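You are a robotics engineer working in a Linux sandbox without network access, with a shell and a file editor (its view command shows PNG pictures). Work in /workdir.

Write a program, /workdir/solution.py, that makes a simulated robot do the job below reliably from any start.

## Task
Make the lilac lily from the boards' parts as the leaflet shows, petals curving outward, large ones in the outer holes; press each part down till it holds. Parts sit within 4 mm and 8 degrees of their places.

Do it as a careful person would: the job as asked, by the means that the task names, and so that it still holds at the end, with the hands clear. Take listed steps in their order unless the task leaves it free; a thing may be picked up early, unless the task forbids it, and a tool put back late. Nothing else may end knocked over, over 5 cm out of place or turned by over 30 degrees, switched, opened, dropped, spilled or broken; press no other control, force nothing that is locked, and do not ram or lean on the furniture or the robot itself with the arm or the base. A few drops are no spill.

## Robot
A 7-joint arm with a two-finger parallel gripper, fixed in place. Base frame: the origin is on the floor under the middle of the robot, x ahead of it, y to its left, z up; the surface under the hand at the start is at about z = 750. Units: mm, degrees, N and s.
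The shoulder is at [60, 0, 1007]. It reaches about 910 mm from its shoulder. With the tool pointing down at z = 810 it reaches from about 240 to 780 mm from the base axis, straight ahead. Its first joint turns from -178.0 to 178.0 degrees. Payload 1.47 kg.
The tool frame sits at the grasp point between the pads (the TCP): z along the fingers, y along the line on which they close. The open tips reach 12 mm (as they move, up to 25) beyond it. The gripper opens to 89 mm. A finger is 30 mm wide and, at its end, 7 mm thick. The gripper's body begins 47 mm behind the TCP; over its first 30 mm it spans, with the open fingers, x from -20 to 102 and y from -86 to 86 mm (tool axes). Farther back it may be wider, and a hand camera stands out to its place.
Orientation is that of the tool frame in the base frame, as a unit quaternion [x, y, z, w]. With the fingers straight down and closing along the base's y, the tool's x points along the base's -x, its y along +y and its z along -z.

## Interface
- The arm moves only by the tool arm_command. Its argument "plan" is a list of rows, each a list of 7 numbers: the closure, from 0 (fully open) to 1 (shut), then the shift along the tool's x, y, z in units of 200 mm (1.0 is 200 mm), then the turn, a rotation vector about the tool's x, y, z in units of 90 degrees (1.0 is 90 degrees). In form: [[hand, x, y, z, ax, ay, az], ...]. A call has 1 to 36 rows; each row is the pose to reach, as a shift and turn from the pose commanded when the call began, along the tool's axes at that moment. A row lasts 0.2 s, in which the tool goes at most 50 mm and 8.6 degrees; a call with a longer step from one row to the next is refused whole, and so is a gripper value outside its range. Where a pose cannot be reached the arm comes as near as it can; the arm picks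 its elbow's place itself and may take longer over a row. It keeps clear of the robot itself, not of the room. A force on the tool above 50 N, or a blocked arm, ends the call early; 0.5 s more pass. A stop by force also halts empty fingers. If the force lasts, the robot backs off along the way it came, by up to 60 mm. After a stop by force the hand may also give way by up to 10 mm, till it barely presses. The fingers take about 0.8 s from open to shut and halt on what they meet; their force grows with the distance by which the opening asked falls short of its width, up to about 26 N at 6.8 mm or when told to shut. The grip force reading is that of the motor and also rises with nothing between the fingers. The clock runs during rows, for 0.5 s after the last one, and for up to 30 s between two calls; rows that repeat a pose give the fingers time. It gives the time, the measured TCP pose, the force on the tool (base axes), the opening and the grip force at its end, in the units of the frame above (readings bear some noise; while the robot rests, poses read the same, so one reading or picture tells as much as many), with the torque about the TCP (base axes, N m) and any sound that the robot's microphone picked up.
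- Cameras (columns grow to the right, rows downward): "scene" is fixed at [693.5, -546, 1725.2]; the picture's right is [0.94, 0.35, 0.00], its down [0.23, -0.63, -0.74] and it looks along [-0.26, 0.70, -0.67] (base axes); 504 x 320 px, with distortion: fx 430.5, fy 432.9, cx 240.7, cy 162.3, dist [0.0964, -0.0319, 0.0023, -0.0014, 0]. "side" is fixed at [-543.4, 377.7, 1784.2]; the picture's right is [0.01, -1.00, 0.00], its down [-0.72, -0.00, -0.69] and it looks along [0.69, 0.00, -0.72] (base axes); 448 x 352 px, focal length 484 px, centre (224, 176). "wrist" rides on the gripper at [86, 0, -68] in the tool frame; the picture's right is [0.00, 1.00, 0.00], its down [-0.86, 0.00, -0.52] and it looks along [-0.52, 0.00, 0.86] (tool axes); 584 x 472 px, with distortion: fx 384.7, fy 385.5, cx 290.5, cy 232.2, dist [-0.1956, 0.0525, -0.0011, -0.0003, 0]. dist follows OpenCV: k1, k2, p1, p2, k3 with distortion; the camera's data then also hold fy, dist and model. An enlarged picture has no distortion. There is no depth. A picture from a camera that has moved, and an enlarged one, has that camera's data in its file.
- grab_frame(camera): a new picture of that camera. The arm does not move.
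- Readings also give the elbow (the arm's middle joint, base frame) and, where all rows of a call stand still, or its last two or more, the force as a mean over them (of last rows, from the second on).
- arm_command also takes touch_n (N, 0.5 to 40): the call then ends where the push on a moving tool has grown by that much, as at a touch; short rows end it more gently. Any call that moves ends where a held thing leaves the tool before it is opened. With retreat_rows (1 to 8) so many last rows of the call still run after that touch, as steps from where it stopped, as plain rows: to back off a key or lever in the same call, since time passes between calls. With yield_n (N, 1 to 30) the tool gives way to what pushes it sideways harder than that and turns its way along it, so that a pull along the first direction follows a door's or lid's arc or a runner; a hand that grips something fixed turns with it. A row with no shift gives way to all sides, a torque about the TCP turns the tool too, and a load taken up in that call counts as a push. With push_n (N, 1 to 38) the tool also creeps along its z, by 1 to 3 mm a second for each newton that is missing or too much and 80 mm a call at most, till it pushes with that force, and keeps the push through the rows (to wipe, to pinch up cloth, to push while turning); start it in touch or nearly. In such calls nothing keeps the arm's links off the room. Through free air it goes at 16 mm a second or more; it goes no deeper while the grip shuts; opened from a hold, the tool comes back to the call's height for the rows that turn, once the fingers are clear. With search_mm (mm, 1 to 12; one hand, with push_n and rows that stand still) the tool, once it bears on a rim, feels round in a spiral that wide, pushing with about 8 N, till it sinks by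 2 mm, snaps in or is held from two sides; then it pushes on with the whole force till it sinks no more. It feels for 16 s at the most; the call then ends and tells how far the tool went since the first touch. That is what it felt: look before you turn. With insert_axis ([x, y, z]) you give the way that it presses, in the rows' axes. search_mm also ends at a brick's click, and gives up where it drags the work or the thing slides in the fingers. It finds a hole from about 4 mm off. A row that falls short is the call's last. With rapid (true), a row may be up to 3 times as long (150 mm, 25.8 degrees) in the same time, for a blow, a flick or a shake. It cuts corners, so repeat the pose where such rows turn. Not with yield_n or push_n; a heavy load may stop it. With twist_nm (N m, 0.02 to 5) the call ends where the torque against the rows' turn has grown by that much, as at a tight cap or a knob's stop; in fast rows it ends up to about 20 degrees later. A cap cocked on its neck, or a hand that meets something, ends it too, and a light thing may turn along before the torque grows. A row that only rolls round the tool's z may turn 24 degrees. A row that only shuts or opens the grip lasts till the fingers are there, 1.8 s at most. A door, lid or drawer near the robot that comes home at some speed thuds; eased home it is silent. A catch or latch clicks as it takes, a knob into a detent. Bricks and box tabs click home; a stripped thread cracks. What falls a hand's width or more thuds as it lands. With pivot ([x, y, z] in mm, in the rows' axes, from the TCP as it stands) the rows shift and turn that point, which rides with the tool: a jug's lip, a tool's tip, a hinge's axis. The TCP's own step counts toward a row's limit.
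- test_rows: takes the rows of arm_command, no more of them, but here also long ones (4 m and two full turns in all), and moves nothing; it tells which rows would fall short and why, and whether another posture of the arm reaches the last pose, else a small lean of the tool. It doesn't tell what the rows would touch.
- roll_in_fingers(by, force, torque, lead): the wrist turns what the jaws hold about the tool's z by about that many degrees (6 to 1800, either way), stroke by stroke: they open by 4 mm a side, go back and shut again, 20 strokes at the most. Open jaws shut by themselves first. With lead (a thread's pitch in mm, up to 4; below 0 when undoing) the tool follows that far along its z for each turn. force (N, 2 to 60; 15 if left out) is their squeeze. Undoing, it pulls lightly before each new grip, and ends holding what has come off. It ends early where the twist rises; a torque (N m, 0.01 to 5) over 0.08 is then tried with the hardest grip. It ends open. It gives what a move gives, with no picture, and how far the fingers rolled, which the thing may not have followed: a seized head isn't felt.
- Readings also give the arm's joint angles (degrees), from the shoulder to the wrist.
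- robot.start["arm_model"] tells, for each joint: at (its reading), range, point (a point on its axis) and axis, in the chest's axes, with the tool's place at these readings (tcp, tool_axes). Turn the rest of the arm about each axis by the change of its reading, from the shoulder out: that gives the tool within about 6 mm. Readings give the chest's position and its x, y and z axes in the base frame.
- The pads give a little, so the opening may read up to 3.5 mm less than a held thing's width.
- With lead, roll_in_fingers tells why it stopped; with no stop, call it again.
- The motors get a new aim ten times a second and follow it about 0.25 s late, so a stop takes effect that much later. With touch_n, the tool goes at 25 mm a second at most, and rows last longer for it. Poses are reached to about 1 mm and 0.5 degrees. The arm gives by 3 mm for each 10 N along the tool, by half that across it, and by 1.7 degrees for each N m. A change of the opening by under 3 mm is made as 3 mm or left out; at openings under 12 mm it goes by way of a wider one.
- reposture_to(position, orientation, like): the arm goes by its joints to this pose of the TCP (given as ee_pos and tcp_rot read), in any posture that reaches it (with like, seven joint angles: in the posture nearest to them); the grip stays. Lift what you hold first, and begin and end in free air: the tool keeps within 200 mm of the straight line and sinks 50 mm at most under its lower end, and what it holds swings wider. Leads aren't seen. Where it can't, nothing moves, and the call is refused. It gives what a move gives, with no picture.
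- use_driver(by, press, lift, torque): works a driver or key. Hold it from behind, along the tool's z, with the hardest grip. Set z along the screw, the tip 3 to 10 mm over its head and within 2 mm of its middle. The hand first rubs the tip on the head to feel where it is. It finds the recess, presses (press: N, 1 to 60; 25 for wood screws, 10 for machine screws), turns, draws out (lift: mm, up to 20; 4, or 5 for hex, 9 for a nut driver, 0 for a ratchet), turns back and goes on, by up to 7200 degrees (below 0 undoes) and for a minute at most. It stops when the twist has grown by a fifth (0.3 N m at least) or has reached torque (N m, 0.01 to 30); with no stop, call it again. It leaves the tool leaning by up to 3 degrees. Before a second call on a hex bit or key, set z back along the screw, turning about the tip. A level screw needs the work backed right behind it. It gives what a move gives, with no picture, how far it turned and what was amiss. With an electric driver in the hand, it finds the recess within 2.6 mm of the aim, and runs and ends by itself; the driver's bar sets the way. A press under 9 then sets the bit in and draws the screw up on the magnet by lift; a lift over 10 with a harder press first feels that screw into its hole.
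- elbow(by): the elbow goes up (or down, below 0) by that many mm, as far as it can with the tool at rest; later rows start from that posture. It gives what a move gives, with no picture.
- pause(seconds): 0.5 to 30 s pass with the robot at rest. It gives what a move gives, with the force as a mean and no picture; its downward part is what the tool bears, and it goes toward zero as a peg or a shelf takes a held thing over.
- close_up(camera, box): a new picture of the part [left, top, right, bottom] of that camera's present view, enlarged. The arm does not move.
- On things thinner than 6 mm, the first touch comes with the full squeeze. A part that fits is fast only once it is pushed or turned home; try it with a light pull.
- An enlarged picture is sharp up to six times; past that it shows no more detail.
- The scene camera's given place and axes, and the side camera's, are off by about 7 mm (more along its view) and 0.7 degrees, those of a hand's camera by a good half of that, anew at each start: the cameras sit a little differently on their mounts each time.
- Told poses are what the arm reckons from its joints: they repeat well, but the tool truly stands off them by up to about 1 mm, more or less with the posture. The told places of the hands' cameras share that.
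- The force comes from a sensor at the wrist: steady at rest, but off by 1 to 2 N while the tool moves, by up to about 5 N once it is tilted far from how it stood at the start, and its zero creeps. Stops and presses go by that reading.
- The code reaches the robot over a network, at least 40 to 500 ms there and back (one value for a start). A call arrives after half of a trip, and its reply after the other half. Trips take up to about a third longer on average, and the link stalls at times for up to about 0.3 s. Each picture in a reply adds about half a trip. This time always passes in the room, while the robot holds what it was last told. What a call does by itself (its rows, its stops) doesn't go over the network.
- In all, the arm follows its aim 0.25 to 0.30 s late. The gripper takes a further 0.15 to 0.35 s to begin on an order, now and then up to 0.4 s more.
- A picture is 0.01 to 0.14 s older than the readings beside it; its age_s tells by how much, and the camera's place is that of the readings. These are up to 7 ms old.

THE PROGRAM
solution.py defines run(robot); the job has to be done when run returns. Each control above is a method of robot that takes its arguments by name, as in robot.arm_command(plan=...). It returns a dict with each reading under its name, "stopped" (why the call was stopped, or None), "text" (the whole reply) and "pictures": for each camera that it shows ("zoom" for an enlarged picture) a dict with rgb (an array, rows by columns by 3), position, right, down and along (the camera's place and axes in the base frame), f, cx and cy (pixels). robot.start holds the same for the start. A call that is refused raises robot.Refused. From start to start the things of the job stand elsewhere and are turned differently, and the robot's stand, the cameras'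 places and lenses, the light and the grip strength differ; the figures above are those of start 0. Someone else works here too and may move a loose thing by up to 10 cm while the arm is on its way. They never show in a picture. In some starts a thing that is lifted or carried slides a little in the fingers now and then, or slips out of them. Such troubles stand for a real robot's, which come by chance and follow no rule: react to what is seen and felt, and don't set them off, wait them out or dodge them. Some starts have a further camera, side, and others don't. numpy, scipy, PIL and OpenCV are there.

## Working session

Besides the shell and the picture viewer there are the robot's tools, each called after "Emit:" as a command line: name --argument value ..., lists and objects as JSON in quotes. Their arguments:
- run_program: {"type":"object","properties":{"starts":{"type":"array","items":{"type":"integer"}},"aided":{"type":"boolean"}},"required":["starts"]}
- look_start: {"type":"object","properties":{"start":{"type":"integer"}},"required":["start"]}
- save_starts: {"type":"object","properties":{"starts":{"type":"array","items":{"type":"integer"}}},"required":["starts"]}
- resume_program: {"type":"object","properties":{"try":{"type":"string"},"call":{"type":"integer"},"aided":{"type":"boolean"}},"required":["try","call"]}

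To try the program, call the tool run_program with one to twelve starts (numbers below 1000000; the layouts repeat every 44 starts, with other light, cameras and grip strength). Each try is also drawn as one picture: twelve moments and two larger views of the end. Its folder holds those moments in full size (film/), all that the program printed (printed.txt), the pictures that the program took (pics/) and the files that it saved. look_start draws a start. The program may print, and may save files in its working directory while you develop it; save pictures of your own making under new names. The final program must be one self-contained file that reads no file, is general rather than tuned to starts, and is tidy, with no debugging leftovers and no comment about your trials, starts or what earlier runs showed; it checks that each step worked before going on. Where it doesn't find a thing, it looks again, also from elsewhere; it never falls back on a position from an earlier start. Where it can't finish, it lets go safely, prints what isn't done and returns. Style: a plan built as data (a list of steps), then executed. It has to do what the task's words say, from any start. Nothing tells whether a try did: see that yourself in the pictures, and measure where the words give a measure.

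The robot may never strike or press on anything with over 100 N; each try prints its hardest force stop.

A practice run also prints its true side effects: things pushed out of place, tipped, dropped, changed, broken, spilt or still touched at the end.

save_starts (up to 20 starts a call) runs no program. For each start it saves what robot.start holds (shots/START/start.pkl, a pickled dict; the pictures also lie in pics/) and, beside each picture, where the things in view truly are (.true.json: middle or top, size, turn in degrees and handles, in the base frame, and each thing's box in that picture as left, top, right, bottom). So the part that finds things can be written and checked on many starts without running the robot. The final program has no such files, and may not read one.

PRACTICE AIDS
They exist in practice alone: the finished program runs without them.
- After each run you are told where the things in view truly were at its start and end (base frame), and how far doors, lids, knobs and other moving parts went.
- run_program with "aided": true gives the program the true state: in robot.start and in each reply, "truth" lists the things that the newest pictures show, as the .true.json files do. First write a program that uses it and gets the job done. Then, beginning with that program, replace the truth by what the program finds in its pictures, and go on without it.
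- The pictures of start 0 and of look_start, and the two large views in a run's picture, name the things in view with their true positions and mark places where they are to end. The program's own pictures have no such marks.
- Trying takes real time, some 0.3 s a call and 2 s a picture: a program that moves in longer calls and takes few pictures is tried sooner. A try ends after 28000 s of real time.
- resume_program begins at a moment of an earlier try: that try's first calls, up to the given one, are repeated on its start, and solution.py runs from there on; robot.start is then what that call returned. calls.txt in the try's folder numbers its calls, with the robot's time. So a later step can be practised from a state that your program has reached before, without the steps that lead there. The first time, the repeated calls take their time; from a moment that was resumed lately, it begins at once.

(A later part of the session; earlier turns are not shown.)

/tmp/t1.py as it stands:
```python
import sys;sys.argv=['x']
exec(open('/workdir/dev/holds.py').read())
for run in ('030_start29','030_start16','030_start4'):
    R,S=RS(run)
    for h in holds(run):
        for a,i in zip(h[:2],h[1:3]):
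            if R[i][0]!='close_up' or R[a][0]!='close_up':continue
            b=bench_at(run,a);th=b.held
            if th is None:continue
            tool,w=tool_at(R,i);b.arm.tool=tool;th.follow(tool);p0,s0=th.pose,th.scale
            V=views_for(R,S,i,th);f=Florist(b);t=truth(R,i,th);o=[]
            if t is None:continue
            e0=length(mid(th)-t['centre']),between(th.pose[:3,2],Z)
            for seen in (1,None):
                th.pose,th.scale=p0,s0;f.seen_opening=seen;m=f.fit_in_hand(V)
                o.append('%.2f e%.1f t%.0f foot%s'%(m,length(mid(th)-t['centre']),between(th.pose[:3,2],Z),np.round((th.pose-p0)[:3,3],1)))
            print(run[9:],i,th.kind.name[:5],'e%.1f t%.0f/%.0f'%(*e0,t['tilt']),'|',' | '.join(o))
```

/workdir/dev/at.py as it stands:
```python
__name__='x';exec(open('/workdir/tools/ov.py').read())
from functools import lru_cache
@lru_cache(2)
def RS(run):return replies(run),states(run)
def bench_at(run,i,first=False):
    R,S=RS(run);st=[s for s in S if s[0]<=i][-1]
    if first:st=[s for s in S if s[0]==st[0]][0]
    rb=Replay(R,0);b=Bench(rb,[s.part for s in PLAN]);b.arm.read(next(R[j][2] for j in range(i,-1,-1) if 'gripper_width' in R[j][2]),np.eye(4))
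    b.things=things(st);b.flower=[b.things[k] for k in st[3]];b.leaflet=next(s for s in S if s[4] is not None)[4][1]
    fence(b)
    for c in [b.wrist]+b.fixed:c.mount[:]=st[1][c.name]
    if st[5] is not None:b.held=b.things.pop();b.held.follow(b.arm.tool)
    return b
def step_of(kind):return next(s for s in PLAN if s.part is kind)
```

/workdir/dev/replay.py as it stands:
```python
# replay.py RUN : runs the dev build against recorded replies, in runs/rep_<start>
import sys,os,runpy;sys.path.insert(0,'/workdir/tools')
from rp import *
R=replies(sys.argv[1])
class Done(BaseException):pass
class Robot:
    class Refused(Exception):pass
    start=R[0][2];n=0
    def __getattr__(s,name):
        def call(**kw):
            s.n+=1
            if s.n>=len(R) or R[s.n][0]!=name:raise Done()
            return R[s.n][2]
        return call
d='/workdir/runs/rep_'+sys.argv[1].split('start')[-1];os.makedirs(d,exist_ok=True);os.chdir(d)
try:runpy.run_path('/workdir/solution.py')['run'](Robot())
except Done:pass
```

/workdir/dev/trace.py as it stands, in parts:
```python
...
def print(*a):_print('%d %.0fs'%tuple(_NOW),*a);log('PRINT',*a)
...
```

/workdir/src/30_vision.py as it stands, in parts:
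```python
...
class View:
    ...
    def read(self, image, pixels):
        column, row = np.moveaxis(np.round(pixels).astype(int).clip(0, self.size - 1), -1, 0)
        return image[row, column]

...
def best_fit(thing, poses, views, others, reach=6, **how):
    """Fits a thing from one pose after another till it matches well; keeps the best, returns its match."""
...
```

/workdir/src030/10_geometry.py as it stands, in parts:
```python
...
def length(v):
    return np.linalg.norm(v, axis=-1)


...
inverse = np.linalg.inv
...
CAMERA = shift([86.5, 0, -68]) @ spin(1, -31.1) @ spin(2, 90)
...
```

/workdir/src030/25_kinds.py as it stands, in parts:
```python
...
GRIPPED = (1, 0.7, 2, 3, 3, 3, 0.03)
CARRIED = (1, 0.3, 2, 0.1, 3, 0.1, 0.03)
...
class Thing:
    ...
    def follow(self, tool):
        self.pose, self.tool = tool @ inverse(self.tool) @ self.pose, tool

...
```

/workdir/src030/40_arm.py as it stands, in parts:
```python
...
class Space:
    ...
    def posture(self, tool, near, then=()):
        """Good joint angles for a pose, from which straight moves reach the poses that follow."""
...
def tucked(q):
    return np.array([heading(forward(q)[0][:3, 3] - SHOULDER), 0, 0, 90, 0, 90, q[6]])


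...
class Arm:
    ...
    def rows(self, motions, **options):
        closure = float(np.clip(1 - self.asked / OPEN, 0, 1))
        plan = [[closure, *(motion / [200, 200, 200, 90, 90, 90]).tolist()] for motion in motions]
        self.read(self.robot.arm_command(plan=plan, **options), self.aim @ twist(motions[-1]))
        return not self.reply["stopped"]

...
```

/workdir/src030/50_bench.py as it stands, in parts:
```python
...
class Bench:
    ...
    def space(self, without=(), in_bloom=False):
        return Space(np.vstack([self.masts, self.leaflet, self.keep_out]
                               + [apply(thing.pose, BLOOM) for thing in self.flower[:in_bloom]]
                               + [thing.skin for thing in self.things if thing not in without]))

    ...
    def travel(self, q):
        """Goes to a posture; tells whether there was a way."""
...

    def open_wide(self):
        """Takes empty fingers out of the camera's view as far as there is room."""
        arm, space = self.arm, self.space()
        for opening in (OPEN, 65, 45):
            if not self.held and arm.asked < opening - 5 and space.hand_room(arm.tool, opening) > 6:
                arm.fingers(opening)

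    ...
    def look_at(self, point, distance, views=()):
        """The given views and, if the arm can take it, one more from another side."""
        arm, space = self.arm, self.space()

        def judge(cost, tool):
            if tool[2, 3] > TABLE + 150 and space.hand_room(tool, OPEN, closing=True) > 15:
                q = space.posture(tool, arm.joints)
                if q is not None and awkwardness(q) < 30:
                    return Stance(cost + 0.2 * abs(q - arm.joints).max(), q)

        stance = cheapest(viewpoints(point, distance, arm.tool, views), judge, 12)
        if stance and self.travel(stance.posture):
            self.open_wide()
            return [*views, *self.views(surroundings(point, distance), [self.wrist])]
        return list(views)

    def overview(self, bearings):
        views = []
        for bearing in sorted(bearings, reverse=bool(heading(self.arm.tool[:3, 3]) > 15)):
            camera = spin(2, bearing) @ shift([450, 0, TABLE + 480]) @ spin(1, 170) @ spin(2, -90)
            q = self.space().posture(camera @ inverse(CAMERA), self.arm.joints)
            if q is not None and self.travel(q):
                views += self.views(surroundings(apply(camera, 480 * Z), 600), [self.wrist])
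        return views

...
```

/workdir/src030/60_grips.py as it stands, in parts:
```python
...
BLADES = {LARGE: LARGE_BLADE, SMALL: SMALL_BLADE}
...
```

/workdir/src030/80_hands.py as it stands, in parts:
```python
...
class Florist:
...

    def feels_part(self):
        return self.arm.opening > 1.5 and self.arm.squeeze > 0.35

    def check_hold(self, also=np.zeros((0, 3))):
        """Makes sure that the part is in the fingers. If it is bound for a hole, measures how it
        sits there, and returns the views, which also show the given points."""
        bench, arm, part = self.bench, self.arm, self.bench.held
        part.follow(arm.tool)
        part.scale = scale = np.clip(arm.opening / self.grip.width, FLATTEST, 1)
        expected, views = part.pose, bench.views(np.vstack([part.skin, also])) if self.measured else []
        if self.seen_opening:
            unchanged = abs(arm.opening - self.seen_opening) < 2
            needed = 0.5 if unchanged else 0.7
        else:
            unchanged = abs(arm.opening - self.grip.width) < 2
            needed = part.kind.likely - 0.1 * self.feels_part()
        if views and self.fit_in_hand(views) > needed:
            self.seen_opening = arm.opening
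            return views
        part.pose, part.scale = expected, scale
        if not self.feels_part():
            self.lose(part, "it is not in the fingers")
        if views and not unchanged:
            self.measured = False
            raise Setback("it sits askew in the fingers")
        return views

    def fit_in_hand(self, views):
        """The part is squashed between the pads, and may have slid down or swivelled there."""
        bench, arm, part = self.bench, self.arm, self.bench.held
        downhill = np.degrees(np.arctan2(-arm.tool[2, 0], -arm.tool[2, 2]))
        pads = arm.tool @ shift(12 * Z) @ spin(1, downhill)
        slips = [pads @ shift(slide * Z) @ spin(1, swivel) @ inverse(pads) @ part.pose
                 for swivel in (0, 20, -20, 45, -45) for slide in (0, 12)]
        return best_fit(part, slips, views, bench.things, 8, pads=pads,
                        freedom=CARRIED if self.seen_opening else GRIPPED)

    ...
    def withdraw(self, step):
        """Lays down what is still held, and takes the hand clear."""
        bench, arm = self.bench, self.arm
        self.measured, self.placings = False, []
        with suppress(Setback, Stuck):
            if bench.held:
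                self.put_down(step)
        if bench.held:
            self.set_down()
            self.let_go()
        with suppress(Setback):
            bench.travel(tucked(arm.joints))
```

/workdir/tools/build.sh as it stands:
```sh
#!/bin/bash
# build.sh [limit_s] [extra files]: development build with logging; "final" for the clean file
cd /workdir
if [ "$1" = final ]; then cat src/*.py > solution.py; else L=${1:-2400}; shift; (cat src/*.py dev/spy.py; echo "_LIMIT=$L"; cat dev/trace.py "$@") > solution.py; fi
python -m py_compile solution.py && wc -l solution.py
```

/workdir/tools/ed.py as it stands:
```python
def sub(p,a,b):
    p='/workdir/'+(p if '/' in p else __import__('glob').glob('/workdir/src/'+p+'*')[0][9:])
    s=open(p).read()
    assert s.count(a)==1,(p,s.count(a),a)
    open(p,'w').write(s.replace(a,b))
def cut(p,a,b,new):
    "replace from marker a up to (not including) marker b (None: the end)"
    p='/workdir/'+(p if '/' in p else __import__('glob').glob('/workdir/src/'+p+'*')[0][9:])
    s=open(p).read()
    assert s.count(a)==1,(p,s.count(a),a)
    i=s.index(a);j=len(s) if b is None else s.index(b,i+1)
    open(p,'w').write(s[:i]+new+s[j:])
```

```bash
cd /workdir; sed -i 's/split(.\\n.);out=\[\]/split("\\n");out=[[]]/' dev/holds.py; OMP_NUM_THREADS=1 python /tmp/t1.py 2>&1 | awk '{print}' | cut -c1-150 > /tmp/t1.out; wc -l /tmp/t1.out; awk '$7<0.76' /tmp/t1.out
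```

```text
102 /tmp/t1.out
29 176 large e4.3 t2/9 | 0.61 e5.1 t5 foot[ 5.9  1.8 -3.7] | 0.69 e1.4 t8 foot[ 0.2  5.6 -0.6]
29 182 large e3.7 t1/9 | 0.60 e4.3 t3 foot[ 4.1  1.3 -1.5] | 0.72 e1.2 t7 foot[-0.9  5.2  0.7]
29 247 large e0.3 t20/21 | 0.72 e0.6 t20 foot[-0.2  0.  -0.2] | 0.71 e0.3 t20 foot[ 0.4  0.3 -0.2]
29 276 large e1.6 t0/1 | 0.63 e1.2 t1 foot[ 0.  -0.5  0.2] | 0.65 e0.7 t0 foot[ 0.6 -0.9 -0.2]
29 281 large e1.2 t0/1 | 0.63 e1.4 t1 foot[ 0.9  0.2 -0.9] | 0.65 e1.1 t1 foot[ 1.5 -0.3 -1.4]
29 314 large e0.9 t13/12 | 0.61 e1.1 t13 foot[ 0.3  0.3 -0.1] | 0.75 e1.9 t11 foot[ 3.  -0.2  1.4]
29 319 large e0.3 t20/19 | 0.61 e0.4 t20 foot[-0.3  0.   0.2] | 0.67 e0.2 t18 foot[ 1.  -0.9  0.6]
29 419 large e1.8 t20/20 | 0.74 e1.0 t20 foot[-3.1 -3.3  0.8] | 0.83 e0.9 t19 foot[-2.5 -4.   0.9]
29 424 large e1.1 t20/20 | 0.67 e1.2 t20 foot[-0.2 -0.1 -0.1] | 0.73 e0.9 t19 foot[ 0.4 -0.5  0. ]
29 456 large e2.1 t0/1 | 0.68 e2.1 t1 foot[0.1 0.5 0. ] | 0.68 e2.1 t1 foot[ 0.1  0.6 -0.1]
29 461 large e1.9 t1/1 | 0.60 e1.8 t0 foot[0.  0.  0.1] | 0.63 e1.3 t2 foot[ 0.1 -0.3 -1.7]
29 511 small e1.1 t12/12 | 0.66 e1.2 t12 foot[-0.3 -0.1 -0.2] | 0.67 e1.0 t11 foot[ 0.1 -0.2 -0.1]
29 547 small e1.5 t0/1 | 0.64 e1.4 t0 foot[0.2 0.8 0.4] | 0.65 e1.4 t1 foot[-0.1  0.2  0.8]
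29 592 small e0.4 t12/10 | 0.55 e1.4 t12 foot[-2.  1. -1.] | 0.75 e0.7 t8 foot[-2.9 -2.2  0.8]
29 596 small e1.4 t14/13 | 0.73 e0.2 t14 foot[ 2.3 -1.7  1.2] | 0.77 e0.4 t13 foot[ 1.7 -2.6  1.5]
29 687 small e0.8 t12/12 | 0.68 e0.6 t12 foot[-0.6 -0.1  0.5] | 0.68 e0.7 t12 foot[0.  0.2 0.8]
29 757 small e0.6 t12/12 | 0.73 e0.7 t12 foot[-0.   0.2  0.1] | 0.71 e0.8 t12 foot[-0.   0.4  0. ]
29 762 small e0.9 t12/12 | 0.65 e0.8 t12 foot[-0.2 -0.3 -0.7] | 0.63 e0.8 t12 foot[-0.7  0.1 -0.3]
29 852 small e0.9 t9/11 | 0.69 e1.1 t9 foot[-0.8 -0.1  0.1] | 0.66 e0.5 t9 foot[-0.5 -0.  -0.3]
29 929 stame e1.3 t0/0 | 0.46 e1.2 t1 foot[-0.6  0.8 -1.1] | 0.46 e1.1 t0 foot[-0.5  0.3 -1.4]
29 933 stame e1.0 t0/1 | 0.16 e0.9 t0 foot[-0.1  0.1 -0.6] | 0.38 e14.8 t19 foot[-18.   24.5  -1.5]
16 208 large e2.1 t19/19 | 0.63 e2.2 t19 foot[-0.   0.3  0.1] | 0.62 e2.5 t19 foot[0.5 0.6 0.5]
16 213 large e2.4 t20/20 | 0.57 e2.4 t20 foot[-0.1 -0.2  0.2] | 0.59 e2.2 t20 foot[ 0.1 -0.5  0.1]
16 246 large e1.1 t0/0 | 0.75 e1.1 t0 foot[-0.1  0.  -0.1] | 0.76 e1.0 t0 foot[-0.1 -0.1 -0. ]
16 280 large e1.8 t54/55 | 0.73 e1.7 t54 foot[-0.6  0.  -0.8] | 0.80 e1.7 t54 foot[0.  0.3 0.9]
16 318 large e2.3 t20/19 | 0.73 e2.8 t20 foot[-0.9  0.   0.6] | 0.75 e2.7 t20 foot[0.2 0.3 0.7]
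16 325 large e3.2 t20/21 | 0.55 e2.9 t20 foot[ 0.5 -0.2 -0.4] | 0.57 e2.9 t20 foot[ 0.8  0.1 -0.4]
16 353 large e1.9 t1/1 | 0.69 e1.6 t1 foot[ 0.7  0.7 -1.2] | 0.70 e1.0 t1 foot[ 0.5  0.9 -1.3]
16 358 large e2.5 t1/1 | 0.74 e1.5 t1 foot[-0.8 -1.3  1.8] | 0.76 e1.4 t1 foot[-0.4 -1.5  1.8]
16 411 large e1.4 t20/20 | 0.62 e1.6 t20 foot[ 0.  -0.6  0.5] | 0.62 e1.4 t21 foot[-0.8 -0.9 -0.1]
16 446 large e1.8 t0/0 | 0.67 e1.7 t2 foot[-0.5  2.3  1.9] | 0.72 e1.5 t2 foot[-0.1  2.4  1.9]
16 479 small e1.3 t12/12 | 0.74 e1.0 t12 foot[ 1.2 -0.7  1.3] | 0.71 e1.0 t11 foot[ 1.4 -0.7  1.3]
16 484 small e1.6 t12/12 | 0.62 e1.6 t12 foot[ 0.2 -0.2 -0. ] | 0.61 e1.8 t11 foot[0.2 0.  0.1]
16 594 small e0.8 t11/14 | 0.64 e1.0 t11 foot[-0.3  0.1 -0.3] | 0.70 e0.7 t11 foot[ 0.   0.9 -0.5]
16 696 small e1.4 t13/12 | 0.60 e1.8 t13 foot[-0.1  0.   0.6] | 0.64 e1.6 t11 foot[ 0.6 -1.2  0.5]
16 766 stame e0.7 t0/1 | 0.63 e1.0 t0 foot[-0.2  0.3 -0.3] | 0.63 e1.0 t1 foot[-2.1  0.6 -0. ]
16 770 stame e0.7 t0/0 | 0.32 e2.0 t1 foot[ 0.1 -1.  -1.4] | 0.41 e13.3 t18 foot[-8.4 28.2  5.3]
4 125 leaf  e4.2 t7/11 | 0.75 e3.4 t7 foot[ 0.2 -1.1 -0.4] | 0.68 e2.8 t9 foot[-0.4 -1.9 -0.8]
4 130 leaf  e3.4 t10/12 | 0.72 e3.8 t10 foot[-0.7  1.4  0.6] | 0.72 e3.9 t8 foot[-0.1  0.8  0.7]
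4 243 large e1.7 t20/21 | 0.69 e1.8 t20 foot[-0.   0.1  0.2] | 0.75 e1.5 t20 foot[-0.3 -0.5 -0.1]
4 272 large e1.3 t5/5 | 0.74 e0.7 t5 foot[ 0.7 -0.8 -0.6] | 0.74 e0.7 t5 foot[ 0.4 -0.9 -0.6]
4 384 large e0.7 t0/1 | 0.68 e0.7 t1 foot[ 0.3  0.6 -0.6] | 0.67 e0.6 t1 foot[-0.1  0.7 -0.4]
4 425 small e3.0 t12/12 | 0.64 e2.3 t12 foot[-1.  -0.  -0.5] | 0.65 e2.0 t12 foot[-1.4 -0.2 -0.7]
4 432 small e3.4 t12/12 | 0.70 e3.1 t13 foot[1.5 0.  0.2] | 0.69 e2.8 t13 foot[1.2 0.5 0.1]
4 554 small e2.7 t15/15 | 0.69 e1.4 t15 foot[-2.2 -1.2  0.4] | 0.73 e1.1 t14 foot[-2.3 -1.5  0.8]
4 559 small e1.3 t15/15 | 0.72 e0.8 t15 foot[-0.8 -0.5  0.3] | 0.70 e0.4 t14 foot[-0.3 -1.2  1.1]
4 593 small e1.5 t0/2 | 0.68 e2.2 t1 foot[-1.3 -0.1  0.8] | 0.70 e1.8 t0 foot[-0.4 -0.5  0.4]
4 632 small e1.6 t6/6 | 0.71 e1.7 t6 foot[0.  0.  0.1] | 0.72 e1.8 t6 foot[ 0.5 -0.1  0.1]
4 637 small e1.9 t6/6 | 0.68 e1.6 t6 foot[ 0.1 -0.   0.3] | 0.71 e2.2 t8 foot[-4.2 -0.7 -1. ]
4 708 stame e4.1 t0/1 | 0.52 e2.0 t3 foot[-5.6 -1.5  0.8] | 0.51 e2.2 t2 foot[-3.7 -1.9  0.6]
4 712 stame e8.5 t0/1 | 0.36 e8.8 t0 foot[ 0.8  0.4 -0.1] | 0.61 e15.1 t20 foot[-34.1  -1.5   8.1]
```

```bash
cd /workdir; cat > /tmp/t2.py <<'E'
import sys;sys.argv=['x']
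exec(open('/workdir/dev/at.py').read())
for run in ('030_start29','030_start16','030_start4','030_start8'):
    R,S=RS(run);o=[]
    for i,(n,k,r) in enumerate(R):
        if k.get('push_n',0)>10:
            p=next(R[j][2] for j in range(i-1,-1,-1) if 'ee_pos' in R[j][2])
            o.append('%d P%.0f lat%.1f d%s%s'%(i,k['push_n'],length(np.array(r['ft_force'][:2])),np.round(np.array(r['ee_pos'])-p['ee_pos'],1),'' if 'snap' in str(r.get('heard')) else ' NOSNAP'))
    print(run,' | '.join(o))
E
OMP_NUM_THREADS=1 python /tmp/t2.py
```

```text
030_start29 76 P22 lat7.6 d[ 1.7  0.9 -1.3] | 145 P26 lat8.8 d[ 1.2  1.1 -2. ] | 184 P16 lat5.1 d[ 3.1 -0.2 -3.9] NOSNAP | 188 P24 lat10.4 d[ 4.9 -1.1 -6.8] NOSNAP | 283 P16 lat1.7 d[ 1.7  0.9 -2. ] | 356 P16 lat4.4 d[-0.7  1.1 -1.7] | 463 P16 lat7.4 d[ 1.3  0.  -1.5] | 554 P16 lat3.8 d[ 0.9  1.5 -2.2] | 727 P16 lat2.8 d[ 0.5 -0.2 -1.7] | 892 P16 lat5.2 d[-0.1  0.5 -1. ] | 940 P16 lat2.7 d[ 0.   0.1 -1.4]
030_start16 108 P22 lat6.2 d[ 1.   1.  -1.5] | 177 P26 lat7.4 d[ 1.3  0.3 -0.9] | 248 P16 lat3.8 d[ 0.2  0.6 -1.3] | 360 P16 lat1.8 d[ 0.9  1.4 -1.6] | 448 P16 lat5.1 d[ 1.2 -0.7 -1.7] | 524 P16 lat2.8 d[ 1.   0.8 -1.3] | 635 P16 lat2.3 d[ 1.3  0.4 -1.4] | 736 P16 lat3.3 d[ 0.1 -0.1 -1.4] | 777 P15 lat1.9 d[ 0.   0.  -1.4]
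030_start4 56 P22 lat6.5 d[ 1.   1.2 -1.4] | 167 P26 lat6.1 d[ 0.8  0.3 -1.3] | 205 P16 lat6.0 d[-0.5  0.2 -1.6] | 279 P16 lat1.4 d[ 1.9 -0.5 -2.5] | 386 P16 lat1.2 d[ 0.6  1.2 -1.9] | 485 P16 lat1.7 d[-0.2  0.4 -1.2] | 600 P16 lat1.9 d[ 1.2  0.2 -2.2] | 677 P16 lat3.3 d[ 0.2  0.  -1.2] | 719 P16 lat1.7 d[ 0.4  0.3 -6.8]
030_start8 86 P22 lat6.6 d[ 1.6  1.1 -1.2] | 158 P26 lat8.2 d[ 1.3  0.8 -1.8] | 197 P16 lat4.0 d[ 1.2  0.4 -1.8] | 268 P16 lat4.6 d[-0.3  0.3 -1.6]
```

```bash
cd /workdir; python tools/lg.py 030_start29 424 440 v | cut -c1-220; python tools/lg.py 030_start16 369 384 | cut -c1-200
```

```text
424 in_hand 0.67 sc 0.48 large@[107.9 493 759.6] err[-0.8 -0.3 0.7] tilt 20/20 yaw 52/52
424 < check_hold [-0.5 -0.4 0.4 -1.3 -2.4 3.4]
424 fit confirm 0.93 [0 0.1 0 0 0 0.1] board@[157.6 419 749.7] err[-0.4 0 -0.3] tilt 0/0 yaw -48/-48
424 < insert [-0.4 0.4 7.1]
425 r2 {touch_n: 4} [97.6 483.4 823.1] F [0 -1 2.6] w 5.10 26.50
425 < lower True h 4.2
426 r1 [97.6 483.6 822.4] F [-0.1 -0.6 0.5] w 36.80 0.10
427 r5 [56.1 455.6 855.2] F [-0.1 -0.9 0.3] w 36.80 0.10
428 r1 [55.9 455.8 855.3] F [-0.1 -0.5 0.2] w 89.00 0.00
431 fit confirm 0.87 [0.5 -0.2 0.2 0 0 0] board@[158.1 418.9 749.9] err[0.1 -0.1 -0.1] tilt 0/0 yaw -48/-48
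431 fit inspect 0.85 large@[119.4 483.5 759.5] err[-0.1 0.4 0.7] tilt 2/2 yaw 57/57
431 < inspect True [-0.9 -0.9 0.2 -2.2 1.1 4.8] up [-2.1 -3.8 99.9]
431 < choose_pick large@[119 483 759] err[-0.1 0.4 0.7] tilt 2/2 yaw 57/57 cost 21/0 up [-2.1 -3.8 99] hold [0 28 76] z [0 0 -100] w 37 open 51 tilt 2
431 ! refused reposture_to it found no way there; nothing moved [111.6 9.8 12.7 137.5 -70.9 64.6 -70.3] from [104.7 8.5 6.3 139.3 -80.5 56.6 -72.2]
431 ! refused reposture_to it found no way there; nothing moved [108.2 9.1 9.5 138.4 -75.7 60.6 -71.3] from [104.7 8.5 6.3 139.3 -80.5 56.6 -72.2]
432 . swing [106.2 8.8 8.2 138.8 -78.1 58.6 -71.9] dq 2 dt 2.1 off 0
432 ! refused reposture_to it found no way there; nothing moved [108.2 9.1 9.5 138.4 -75.7 60.6 -71.3] from [106.2 8.8 8.2 138.8 -78.1 58.6 -71.9]
433 r1 [19.6 442.4 855.4] F [-0.2 -1 0.1] w 89.00 0.20
433 ! refused reposture_to it found no way there; nothing moved [111.6 9.8 12.7 137.5 -70.9 64.6 -70.3] from [86.9 10.4 31.3 138.3 -77.9 63.9 -70.8]
433 ! refused reposture_to it found no way there; nothing moved [99.3 10.1 22 137.9 -74.4 64.2 -70.6] from [86.9 10.4 31.3 138.3 -77.9 63.9 -70.8]
434 r1 [0.8 433.8 854.5] F [-0.3 -0.7 0.4] w 89.00 0.10
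434 ! refused reposture_to it found no way there; nothing moved [111.6 9.8 12.7 137.5 -70.9 64.6 -70.3] from [77.9 12.9 44.3 137.7 -77.4 68.7 -69.3]
434 PRINT large: the arm was stopped on its way
434 < choose_pick large@[119 483 759] err[-0.1 0.4 0.7] tilt 2/2 yaw 57/57 cost 26/0 up [-2.1 -3.8 99] hold [0 26 77] z [0 -25 -96] w 37 open 51 tilt 17
435 . swing [92.3 19.3 1.3 99.1 -14 73.5 132] dq 201 dt 5.3 off 3
436 . swing [92.2 20.3 1.4 100.5 -14.3 71.2 132.6] dq 3 dt 0.9 off 3
439 fit pick_up 0.88 [0.1 0.2 -0.7 0.5 0.4 0.1] large@[119.2 484.1 758.6] err[-0.1 0.7 0.1] tilt 2/2 yaw 57/57
440 r1 [79.3 513.1 903] F [-0.4 -0.6 0.1] w 50.90 0.10
370 fit confirm 0.87 [0.3 -0.1 -0.2 0 0 -0.2] large err[0.7 -0.7 1.1] tilt 1/0 yaw -44/-43
370 fit inspect 0.82 large err[0.9 -0.8 0.7] tilt 1/0 yaw -43/-43
370 < inspect True [0.5 -0.1 1.2 -0.7 -0.5 0.3] up [0.9 -1.2 100]
370 < carry_out ======== large None cpu 9.7
370 < choose_pick large@[279 371 752] cost 46/29 up [-69 -52 49] hold [-28 23 78] z [69 52 -49] w 8.9 open 25 tilt 0 cpu 1.6
372 . swing [55.1 1.4 14 132.8 -0.4 45.7 69.1] dq 95 dt 2.8 off 18
375 > look_again (array([237 , 405.3, 765.2]),)
383 < find_again board err[0.2 0.9 0.4] tilt 0/0 yaw -36/-36
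383 PRINT large: it was not where it had been seen
383 < choose_pick large@[271 360 751] cost 78/12 up [-90 -25 33] hold [-20 28 65] z [81 -39 -41] w 13 open 30 tilt 31
```

```bash
cd /workdir; sed -n '/the arm/,$p' src/10*.py | head -130; grep -h "refused repost" runs/02[789]_start*/log.txt runs/030*/log.txt | sed 's/.*nothing moved//' | cut -c1-120 | awk 'NR%1==0' | head -50
```

```text
    """Balls (x, y, z, radius) that cover the arm."""
    tool, elbow, wrist = forward(q)
    chain = np.c_[[apply(tool, -170 * Z), apply(tool, -245 * Z), wrist, elbow, SHOULDER, SHOULDER / 2],
                  [58, 62, 75, 105, 105, 130]]
    return np.linspace(chain[:-1], chain[1:], 10).reshape(-1, 4)

 [  74.6  -45.3   30.3  154.6   -0.8  119.5 -169.5] from [ 13.9 -30.1  14.6 137.8  13.7 102.5 -52.6]
 [  44.2  -37.7   22.4  146.2    6.4  111.  -111. ] from [ 13.9 -30.1  14.6 137.8  13.7 102.5 -52.6]
 [  74.6  -45.3   30.3  154.6   -0.8  119.5 -169.5] from [  61.6  -35.     8.1  146.5    3.3  110.1 -102.1]
 [  78.6  -33.7  -40.8  133.1  121.   -30.2 -102.1] from [  65.   -21.6  -12.4  146.4   43.6   23.2 -136.9]
 [  78.6  -33.7  -40.8  133.1  121.   -30.2 -102.1] from [  71.8  -27.5  -26.5  139.4   83.9   -3.5 -121. ]
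 [ 23.9  13.2  -2.1 134.1 103.6  24.4 -32. ] from [ 34.7  20.7   0.6 113.4 -33.3  57.5 123.2]
 [ 63.7  -3.2   3.9 147.6 -61.7  72.4 -34. ] from [ 45.9  32.7 -46.5 107.1  16.2  95.3 164.8]
 [ 87.   18.4  -6.6 139.8 -66.3  99.9 159.9] from [25.6 32.2  2.6 92.  -1.7 70.7  1.9]
 [-79.7  -7.3  20.4 145.3  81.1  55.   46. ] from [ -45.1   17.8    0.1  120.8   49.8   38.8 -118. ]
 [ 69.9  12.7  -7.3 134.5 -63.8  72.8 -82. ] from [ 39.   31.4  -4.9  94.6  -8.7  89.4 163.6]
 [ 53.5   7.1   9.  137.  -65.5  61.3 -74. ] from [ 46.8  -0.6   9.  146.9 -60.6  19.1  92.4]
 [ 59.6  -2.6  11.5 149.5 -57.9  72.7 -52. ] from [ 64.9  45.   -3.   74.  -13.6  95.6 157. ]
 [115.1  14.8  -5.8 103.5 -76.7  98.5 105.5] from [  86.9   13.8    2.   121.1   -1.2   44.5 -148.8]
 [ 42.  -31.5  56.3 132.4  11.7  63.6 154. ] from [ 72.9   6.4   0.7 110.5  13.4  67.4  67.8]
 [ 42.  -31.5  56.3 132.4  11.7  63.6 154. ] from [ 56.  -12.9  29.8 121.7  13.2  65.3 110.3]
 [ 42.  -31.5  56.3 132.4  11.7  63.6 154. ] from [ 47.9 -22.7  43.9 127.1  13.   64.4 131.7]
 [ 38.5  44.3   1.   42.4  13.6  90.3 102. ] from [  54.8   18.7   18.9  109.2   -9.9   45.  -163.3]
 [ 38.5  44.3   1.   42.4  13.6  90.3 102. ] from [ 48.4  31.2   7.5  76.1   3.2  67.4 -31.4]
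 [  36.9   -2.    -5.5  140.2   69.9   61.6 -146.1] from [ 69.3  17.8 -27.1 128.9  77.1   9.7 103.3]
 [ 89.4  29.4  -0.4 111.4 -76.   69.8 -92. ] from [ 43.5  26.9  51.6  98.1 -57.8  39.4  58.1]
 [  39.8   25.2   -5.1   61.8   -9.9   83.8 -132.2] from [ 62.7  17.    0.9 106.7   8.7  49.8 137. ]
 [ 92.   11.8  30.8 135.6 -71.4  66.2 -68.2] from [ 84.9  10.3  24.8 137.2 -79.8  58.  -71. ]
 [ 92.   11.8  30.8 135.6 -71.4  66.2 -68.2] from [ 88.2  11.1  28.1 136.4 -75.5  62.2 -69.7]
 [ 90.1  11.5  29.5 136.  -73.4  64.2 -68.9] from [ 88.2  11.1  28.1 136.4 -75.5  62.2 -69.7]
 [ 92.   11.8  30.8 135.6 -71.4  66.2 -68.2] from [ 83.4  12.3  36.4 135.9 -74.4  65.7 -68.6]
 [111.6   9.8  12.7 137.5 -70.9  64.6 -70.3] from [104.7   8.5   6.3 139.3 -80.5  56.6 -72.2]
 [108.2   9.1   9.5 138.4 -75.7  60.6 -71.3] from [104.7   8.5   6.3 139.3 -80.5  56.6 -72.2]
 [108.2   9.1   9.5 138.4 -75.7  60.6 -71.3] from [106.2   8.8   8.2 138.8 -78.1  58.6 -71.9]
 [111.6   9.8  12.7 137.5 -70.9  64.6 -70.3] from [ 86.9  10.4  31.3 138.3 -77.9  63.9 -70.8]
 [ 99.3  10.1  22.  137.9 -74.4  64.2 -70.6] from [ 86.9  10.4  31.3 138.3 -77.9  63.9 -70.8]
 [111.6   9.8  12.7 137.5 -70.9  64.6 -70.3] from [ 77.9  12.9  44.3 137.7 -77.4  68.7 -69.3]
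 [ 93.2  10.   27.9 143.  -73.1  72.8 -42.3] from [ 91.4  18.3  24.3 131.8 -78.6  73.1 -46.4]
 [ 93.2  10.   27.9 143.  -73.1  72.8 -42.3] from [ 92.2  14.4  26.4 137.3 -76.   73.3 -44.1]
 [ 92.7  12.2  27.2 140.1 -74.6  73.  -43.2] from [ 92.2  14.4  26.4 137.3 -76.   73.3 -44.1]
 [ 93.2  10.   27.9 143.  -73.1  72.8 -42.3] from [ 84.4  13.4  35.8 140.  -75.7  75.1 -42.6]
 [ 94.3  26.7  -0.5 113.1 -49.2  27.9  30. ] from [  35.2  -10.     5.   155.5   60.9   31.  -110.2]
 [ 74.2  21.6  -1.4 129.4 154.2  37.2  76. ] from [ 52.5  44.9  -4.6  75.3  71.6  55.6 -69.6]
 [ 62.    5.8  -5.4 141.1 152.4  29.7  48. ] from [  63.    29.9    7.9  101.6   34.7   52.8 -109.8]
 [  70.1    6.9    5.2  138.4 -102.5   42.9  -60. ] from [ 79.6  15.5  -0.4 126.7 -64.9  25.9 101.3]
 [  34.5    9.5   -0.9   86.8  -16.1   58.  -146.1] from [ 52.7  15.2   1.  110.8  28.7  58.5  71.1]
 [  97.4   15.4   -3.8  129.3 -117.1   38.1  -70. ] from [ 82.6  26.5   0.9 108.5 -45.6  31.7  83.8]
```

```bash
cd /workdir; sed -n 85,201p src/10*.py
```

```text
def wrap(degrees, period=360):
    return (degrees + period / 2) % period - period / 2


def apply(pose, points):
    return np.asarray(points) @ pose[:3, :3].T + pose[:3, 3]


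inverse = np.linalg.inv

# ---------------------------------------------------------------- the robot's shape

SHOULDER = np.array([60.0, 0, 1007])
UPPER_ARM = np.array([52.5, 0, 293])
FOREARM = np.array([-77.5, 0, 342.5])
HAND = np.array([-76, 0, 246.8])
JOINT_LOW = np.array([-130, -55, -100, 32, -172, -78, -172])
JOINT_HIGH = np.array([160, 105, 100, 162, 172, 145, 172])
OPEN = 88.8
CAMERA = shift([86.5, 0, -68]) @ spin(1, -31.1) @ spin(2, 90)


def forward(q):
    """The tool's pose, the elbow and the wrist for joint angles q, or for an array of them."""
    q = np.moveaxis(np.asarray(q, float), -1, 0)
    elbow = shift(SHOULDER) @ spin(2, q[0]) @ spin(1, q[1]) @ spin(2, q[2]) @ shift(UPPER_ARM)
    wrist = elbow @ spin(1, q[3]) @ shift(FOREARM)
    tool = wrist @ spin(2, q[4]) @ spin(1, q[5]) @ shift(HAND) @ spin(2, q[6] + 180)
    return tool, elbow[..., :3, 3], wrist[..., :3, 3]


def postures(tool):
    """Joint angles that reach a pose, sampled over the last joint."""
    q7 = np.arange(-164.0, 165, 2)
    hand = tool @ spin(2, -180 - q7)
    reach = tool[:3, 3] - hand[:, :3, :3] @ HAND - SHOULDER
    bend = (length(reach) ** 2 - UPPER_ARM @ UPPER_ARM - FOREARM @ FOREARM) / (
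        2 * length(UPPER_ARM) * length(FOREARM))
    q7, hand, reach, bend = (a[abs(bend) < 1] for a in (q7, hand, reach, bend))
    if not len(q7):
        return np.zeros((0, 7))
    q4 = np.degrees(np.arccos(bend)) + between(UPPER_ARM, FOREARM)
    in_forearm = spin(1, -q4)[:, :3, :3] @ UPPER_ARM + FOREARM
    in_hand = np.einsum("nji,nj->ni", hand[:, :3, :3], reach)
    cosine = in_forearm[:, 2] / np.hypot(in_hand[:, 0], in_hand[:, 2])
    found = []
    for wrist_side in (1, -1):
        q6 = wrap(np.degrees(wrist_side * np.arccos(cosine.clip(-1, 1))
                             - np.arctan2(in_hand[:, 0], in_hand[:, 2])))
        q5 = wrap(heading(in_forearm)
                  - heading(np.einsum("nij,nj->ni", spin(1, q6)[:, :3, :3], in_hand)))
        upper = hand @ spin(1, -q6) @ spin(2, -q5) @ spin(1, -q4)
        for side in (1, -1):
            q1, q2 = heading(side * upper[:, :3, 2]), side * between(upper[:, :3, 2], Z)
            q3 = heading(side * upper[:, 2, :2] * [-1, 1])
            found.append(np.c_[q1, q2, q3, q4, q5, q6, q7][abs(cosine) < 1])
    q = np.vstack(found)
    return q[((q > JOINT_LOW) & (q < JOINT_HIGH)).all(1) & (q[:, 5] > 8)]


def awkwardness(q):
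    """A cost that is low with the elbow up, the wrist bent down and the joints well inside their ranges."""
    room = np.minimum(q - JOINT_LOW, JOINT_HIGH - q)
    return (0.5 * abs(q[..., 2]) + 0.1 * abs(q[..., 4]) + 2 * (22 - q[..., 5]).clip(0, 30)
            + (18 - room).clip(0).sum(-1))


def track(q, goal):
    """The joint angles that a straight move from q to the goal ends in, or None."""
    for _ in range(25):
        poses = forward(q + 0.01 * np.eye(8, 7, -1))[0]
        error = untwist(inverse(poses[0]) @ goal) / [17, 17, 17, 1, 1, 1]
        if length(error) < 0.03:
            return q if ((q > JOINT_LOW) & (q < JOINT_HIGH)).all() else None
        change = inverse(poses[0]) @ poses[1:] * 100
        slope = np.c_[change[:, :3, 3] / 17, np.degrees(change[:, [2, 0, 1], [1, 2, 0]])]
        step = slope @ np.linalg.solve(slope.T @ slope + 1e-4 * np.eye(6), error)
        q = q + step * min(1, 8 / abs(step).max())
    return None


def tip_depth(opening):
    return np.sqrt(55 ** 2 - (min(opening, OPEN) / 2 - 8.2) ** 2) - 30.2


def hand_boxes(opening):
    """The +y half of the hand as boxes in the tool frame, each with the room that it is given."""
    y, z = opening / 2, tip_depth(opening)
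    boxes = np.array([
        [-15, y, z - 38, 15, y + 6.5, z, 0],                  # pad
        [-8, y + 6, z - 42, 8, y + 13.5, z - 7, 0],           # finger
        [-14, y + 2, z - 75, 14, y + 20, z - 40, 1],          # knuckles
        [-12, y + 2, z - 75, 12, y + 28, z - 51, 1],
        [-7, 20, z - 98, 7, 0.8 * y + 55, z - 60, 2],         # outer link
        [-26, -50, -80, 26, 50, -47, 3],                      # body
        [-37, -52, -160, 37, 52, -80, 6],
        [-57, -17, -125, 0, 17, -80, 6],                      # plug
        [72, -17, -85, 101, 17, -57, 4],                      # camera
        [0, -17, -125, 114, 17, -76, 4]])
    return boxes[:, :3], boxes[:, 3:6], boxes[:, 6]


def hand_corners(opening):
    """The corners of the hand's boxes, by side and box; the last four of each are toward +x."""
    low, high, _ = hand_boxes(opening)
    half = np.array([list(product(*zip(a - [2, 0.5, 2], b + 2))) for a, b in zip(low, high)])
    return np.array([half, half * [1, -1, 1]])


def arm_balls(q):
    """Balls (x, y, z, radius) that cover the arm."""
    tool, elbow, wrist = forward(q)
    chain = np.c_[[apply(tool, -170 * Z), apply(tool, -245 * Z), wrist, elbow, SHOULDER, SHOULDER / 2],
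                  [58, 62, 75, 105, 105, 130]]
    return np.linspace(chain[:-1], chain[1:], 10).reshape(-1, 4)
```

```bash
cd /workdir; cp -r src src031; PYTHONPATH=tools python - <<'E'
from ed import *
sub('80','''    def feels_part(self):
        return self.arm.opening > 1.5 and self.arm.squeeze > 0.35
''','''    def feels_part(self):
        """A part that slides takes the load off the fingers for a moment, so they get time to follow."""
        arm = self.arm
        if arm.opening > 1.5 and arm.squeeze <= 0.35:
            arm.rows(np.zeros((3, 6)))
        return arm.opening > 1.5 and arm.squeeze > 0.35
''')
cut('80','''        if self.seen_opening:
            unchanged''','''        if not self.feels_part():''','''        unchanged = abs(arm.opening - (self.seen_opening or self.grip.width)) < 2
        for freedom, needed in self.hold_trials(unchanged) if views else []:
            if self.fit_in_hand(views, freedom) > needed:
                self.seen_opening = arm.opening
                return views
            part.pose, part.scale = expected, scale
''')
sub('80','''    def fit_in_hand(self, views):
''','''    def hold_trials(self, unchanged):
        """How the held part may have moved since it was last seen, and the match that proves it."""
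        kind = self.bench.held.kind
        if not self.seen_opening:
            return [(GRIPPED, kind.likely - 0.1 * self.feels_part())]
        if not unchanged:
            return [(GRIPPED, 0.7)]
        return [(CARRIED, 0.62), (GRIPPED, 0.62)] * (kind in BLADES) + [(CARRIED, 0.5)]

    def fit_in_hand(self, views, freedom):
''')
sub('80','''        return best_fit(part, slips, views, bench.things, 8, pads=pads,
                        freedom=CARRIED if self.seen_opening else GRIPPED)''','''        return best_fit(part, slips, views, bench.things, 8, pads=pads, freedom=freedom)''')
sub('50','''    def open_wide(self):
''','''    def reaches(self, q):
        """Tries to go to a posture; tells whether the arm is there."""
        try:
            return q is not None and self.travel(q)
        except Setback:
            return False

    def open_wide(self):
''')
sub('50','if stance and self.travel(stance.posture):','if stance and self.reaches(stance.posture):')
sub('50','''            q = self.space().posture(camera @ inverse(CAMERA), self.arm.joints)
            if q is not None and self.travel(q):
''','''            if self.reaches(self.space().posture(camera @ inverse(CAMERA), self.arm.joints)):
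''')
sub('80','''        with suppress(Setback):
            bench.travel(tucked(arm.joints))''','''        bench.reaches(tucked(arm.joints))''')
E
sed -n '/def check_hold/,/def fit_in_hand/p' src/80*.py; cat dev/spy.py; cat dev/dry.py | head -60
```

```text
    def check_hold(self, also=np.zeros((0, 3))):
        """Makes sure that the part is in the fingers. If it is bound for a hole, measures how it
        sits there, and returns the views, which also show the given points."""
        bench, arm, part = self.bench, self.arm, self.bench.held
        part.follow(arm.tool)
        part.scale = scale = np.clip(arm.opening / self.grip.width, FLATTEST, 1)
        expected, views = part.pose, bench.views(np.vstack([part.skin, also])) if self.measured else []
        unchanged = abs(arm.opening - (self.seen_opening or self.grip.width)) < 2
        for freedom, needed in self.hold_trials(unchanged) if views else []:
            if self.fit_in_hand(views, freedom) > needed:
                self.seen_opening = arm.opening
                return views
            part.pose, part.scale = expected, scale
        if not self.feels_part():
            self.lose(part, "it is not in the fingers")
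        if views and not unchanged:
            self.measured = False
            raise Setback("it sits askew in the fingers")
        return views

    def hold_trials(self, unchanged):
        """How the held part may have moved since it was last seen, and the match that proves it."""
        kind = self.bench.held.kind
        if not self.seen_opening:
            return [(GRIPPED, kind.likely - 0.1 * self.feels_part())]
        if not unchanged:
            return [(GRIPPED, 0.7)]
        return [(CARRIED, 0.62), (GRIPPED, 0.62)] * (kind in BLADES) + [(CARRIED, 0.5)]

    def fit_in_hand(self, views, freedom):


# ---- development only
import pickle as _pickle, time as _time
np.set_printoptions(precision=1,suppress=True,linewidth=200)
_LOG=open('log.txt','w');_NOW=[0,0]
def log(*a):_LOG.write('%4d %6.1f '%tuple(_NOW)+' '.join(('%.2f'%x if isinstance(x,float) else str(x)) for x in a)+'\n');_LOG.flush()
class _Enough(Exception):pass
class Spy:
    def __init__(s,robot):
        s.r=robot;s.Refused=robot.Refused;s.start=dict(robot.start);s.truth={};s.last=[];s.f=open('replies.pkl','wb')
        if 'wrist' not in s.start.get('pictures',{}):
            s.start['pictures']={c:robot.grab_frame(camera=c)['pictures'][c] for c in ('wrist','scene','side')}
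        s.keep('start',{},s.start)
    def keep(s,name,kw,r):
        _pickle.dump((name,kw,dict(r)),s.f);s.f.flush()
        T=r.get('truth') or [];s.last=T+[t for t in s.last if all(t['name']!=u['name'] or ('petal' in t['name'] and 'lily' in t['name'] and length(np.subtract(t['centre'],u['centre']))>25) for u in T)][:40]
    def __getattr__(s,name):
        def call(**kw):
            t=_NOW[1]
            if t>_LIMIT:raise _Enough()
            try:r=getattr(s.r,name)(**kw)
            except s.Refused as e:
                log('  ! refused',name,str(e)[:150],np.array(kw.get('like',[])),'from',s.q);_pickle.dump((name,kw,str(e)),s.f);raise
            _NOW[0]+=1;_NOW[1]=r.get('time_s',t);s.keep(name,kw,r)
            if name=='reposture_to':log('  . swing',np.array(r['joint angles']),'dq %.0f'%abs(np.array(kw['like'])-s.q).max(),'dt %.1f'%(_NOW[1]-t),'off %.0f'%abs(np.array(kw['like'])-r['joint angles']).max(),r['stopped'] or '')
            if name=='arm_command':log('  . rows',len(kw['plan']),{k:v for k,v in kw.items() if k not in('plan','insert_axis')},np.array(r['ee_pos']),'F',np.array(r['ft_force']),'w',r['gripper_width'],r['gripper_force'],r.get('heard') or '',(r['stopped'] or '')[:60],'SHORT' if 'out of reach' in r['text'] else '')
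            if 'joint angles' in r:s.q=np.array(r['joint angles'])
            return r
        if name=='q':return np.array(s.start['joint angles'])
        return call
"dry run of the planning: python dev/dry.py [drop] scenes"
exec(open('/workdir/dev/plantest.py').read().split('if __'+'name__')[0])
SIDE={LARGE:[.91,-.25,.33],SMALL:[.83,-.51,.21]}
def settle(p,u):
    p.pose=about(p.middle,aligning(p.pose[:3,:3]@u,Z))@p.pose;p.pose[2,3]+=TABLE-p.skin[:,2].min()
def transfer(b,f,step,pk):
    t0=time.time();a=b.arm;part=pk.part;f.tried_grips.append(pk.grip);up=part.pose[2,:3]
    w=b.space().route(a.joints,pk.posture,25);tool,_=pick_pose(part,pk.grip)
    o=' | %s c%.0f g%.0f w%.0f%s t%.0f way%s'%(part.kind.name[:5],pk.cost,pk.grip.cost,pk.grip.width,'F' if pk.grip.rolls else '',between(tool[:3,2],-Z),len(w) if w else 'NONE')
    a.joints=track(track(pk.posture,tool),shift(60*Z)@tool);a.tool=forward(a.joints)[0]
    b.things.remove(part);b.held=part;part.pose,part.tool=a.tool@inverse(pk.grip.hold),a.tool
    P=Planner(b,step,part,TIGHT);load=apply(inverse(part.tool),part.skin[::5]);pl=None
    for seats in P.destinations(up):
        if seats and (pk.seat.depth or not seats[0].depth):
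            pl=P.best_placing(seats,pk.grip,a.joints)
            w=pl and b.space().route(a.joints,pl.posture,pk.grip.width,load,b.hazard)
            if w:break
            if pl:o+=' NOWAY'
    b.held=None;b.things.append(part)
    if not w:return o+' NOWHERE',False
    s=pl.seat;t2=s.pose@pk.grip.lead;W=[a.joints]+w
    o+=' >%s t%.0f way%d hz%.0f'%('HOME' if s.final else s.base.kind.name[:4] if s.depth else 'rest%s'%apply(inverse(b.row),s.pose[:3,3])[:2].round(),between(t2[:3,2],-Z),len(w),max(b.hazard(x,y,load.mean(0)) for x,y in zip(W,W[1:])))
    part.pose=s.pose
    if not s.depth:
        u=part.pose[2,:3]
        if part.kind in BLADES:settle(part,np.multiply(SIDE[part.kind],[np.sign(u[0]+1e-6),1,1]))
    a.joints=track(pl.posture,shift(40*Z)@t2@shift(-60*Z));a.joints=pl.posture if a.joints is None else a.joints
    if s.final:b.flower.append(part)
    return o+' %.0fs'%(time.time()-t0),s.final
def do_step(b,f,step):
    out='';f.tried_grips=[]
    if not any(p.kind is step.part for p in b.loose_parts()):return 'missing'
    for it in range(5):
        t0=time.time()
        try:pk=f.choose_pick(step)
        except Stuck as e:return out+' STUCK %s'%e
        t0=time.time()-t0;o,done=transfer(b,f,step,pk);out+=o+'+%.0fs'%t0
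        if done:return out
    return out+' ENDLESS'
def brief(o):return o+'\n' if any(k in o for k in('rest','NO','STUCK','END')) else ''
if __name__=='__main__':
  for s in sys.argv[1:]:
    b=load(s);f=Florist(b);print('==',s,'holder at %.0f'%length(b.flower[0].pose[:2,3]))
    for it in range(4):
        pk=next(filter(None,(f.clearing(PLAN[0],p) for p in b.loose_parts())),None)
        if not pk:break
        print('clear d%.0f'%length((pk.part.middle-b.the(HOLDER).middle)[:2]),transfer(b,f,PLAN[0],pk)[0],flush=True)
    for step in PLAN:print(brief(do_step(b,f,step)),end='',flush=True)
```

```bash
cd /workdir
tools/build.sh 2200; OMP_NUM_THREADS=1 timeout 500 python dev/replay.py 030_start4 2>&1 | tail -5
```

```text
2106 solution.py
```

```bash
cd /workdir; cat dev/replay.py | head -40; ls runs/rep_*
```

```text
# replay.py RUN : runs the dev build against recorded replies, in runs/rep_<start>
import sys,os,runpy;sys.path.insert(0,'/workdir/tools')
from rp import *
R=replies(sys.argv[1])
class Done(BaseException):pass
class Robot:
    class Refused(Exception):pass
    start=R[0][2];n=0
    def __getattr__(s,name):
        def call(**kw):
            s.n+=1
            if s.n>=len(R) or R[s.n][0]!=name:raise Done()
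            return R[s.n][2]
        return call
d='/workdir/runs/rep_'+sys.argv[1].split('start')[-1];os.makedirs(d,exist_ok=True);os.chdir(d)
try:runpy.run_path('/workdir/solution.py')['run'](Robot())
except Done:pass
runs/rep_0:
log.txt
replies.pkl
states.pkl

runs/rep_17:
log.txt
replies.pkl
states.pkl

runs/rep_23:
log.txt
replies.pkl
states.pkl

runs/rep_4:
log.txt
replies.pkl
states.pkl
```

```bash
cd /workdir; tail -5 runs/rep_4/log.txt | cut -c1-200; df -h /workdir | tail -1; du -sh runs
```

```text
 303  378.4 < find_again holder@[631.  309.1 748.8] err[ 0.   0.1 -1.2] tilt 0/0 yaw 1/133 
 304  382.0   . swing [ 52.5  44.9  -4.6  75.3  71.6  55.6 -69.6] dq 21 dt 3.6 off 1 
 305  385.2   . swing [ 61.4  33.3  -0.7 102.2 112.1  45.5   2.7] dq 146 dt 3.2 off 73 
 305  385.2 > line_up petal board [-202.4   50.3   25.6] final=False up [ 88.  -39.6  26.4] yaw -55
 305  385.2 < check_hold [ 0. -0. -0. -0.  0.  0.] 
/dev/vda        252G  8.6G   73G  11% /
7.0G	runs
```

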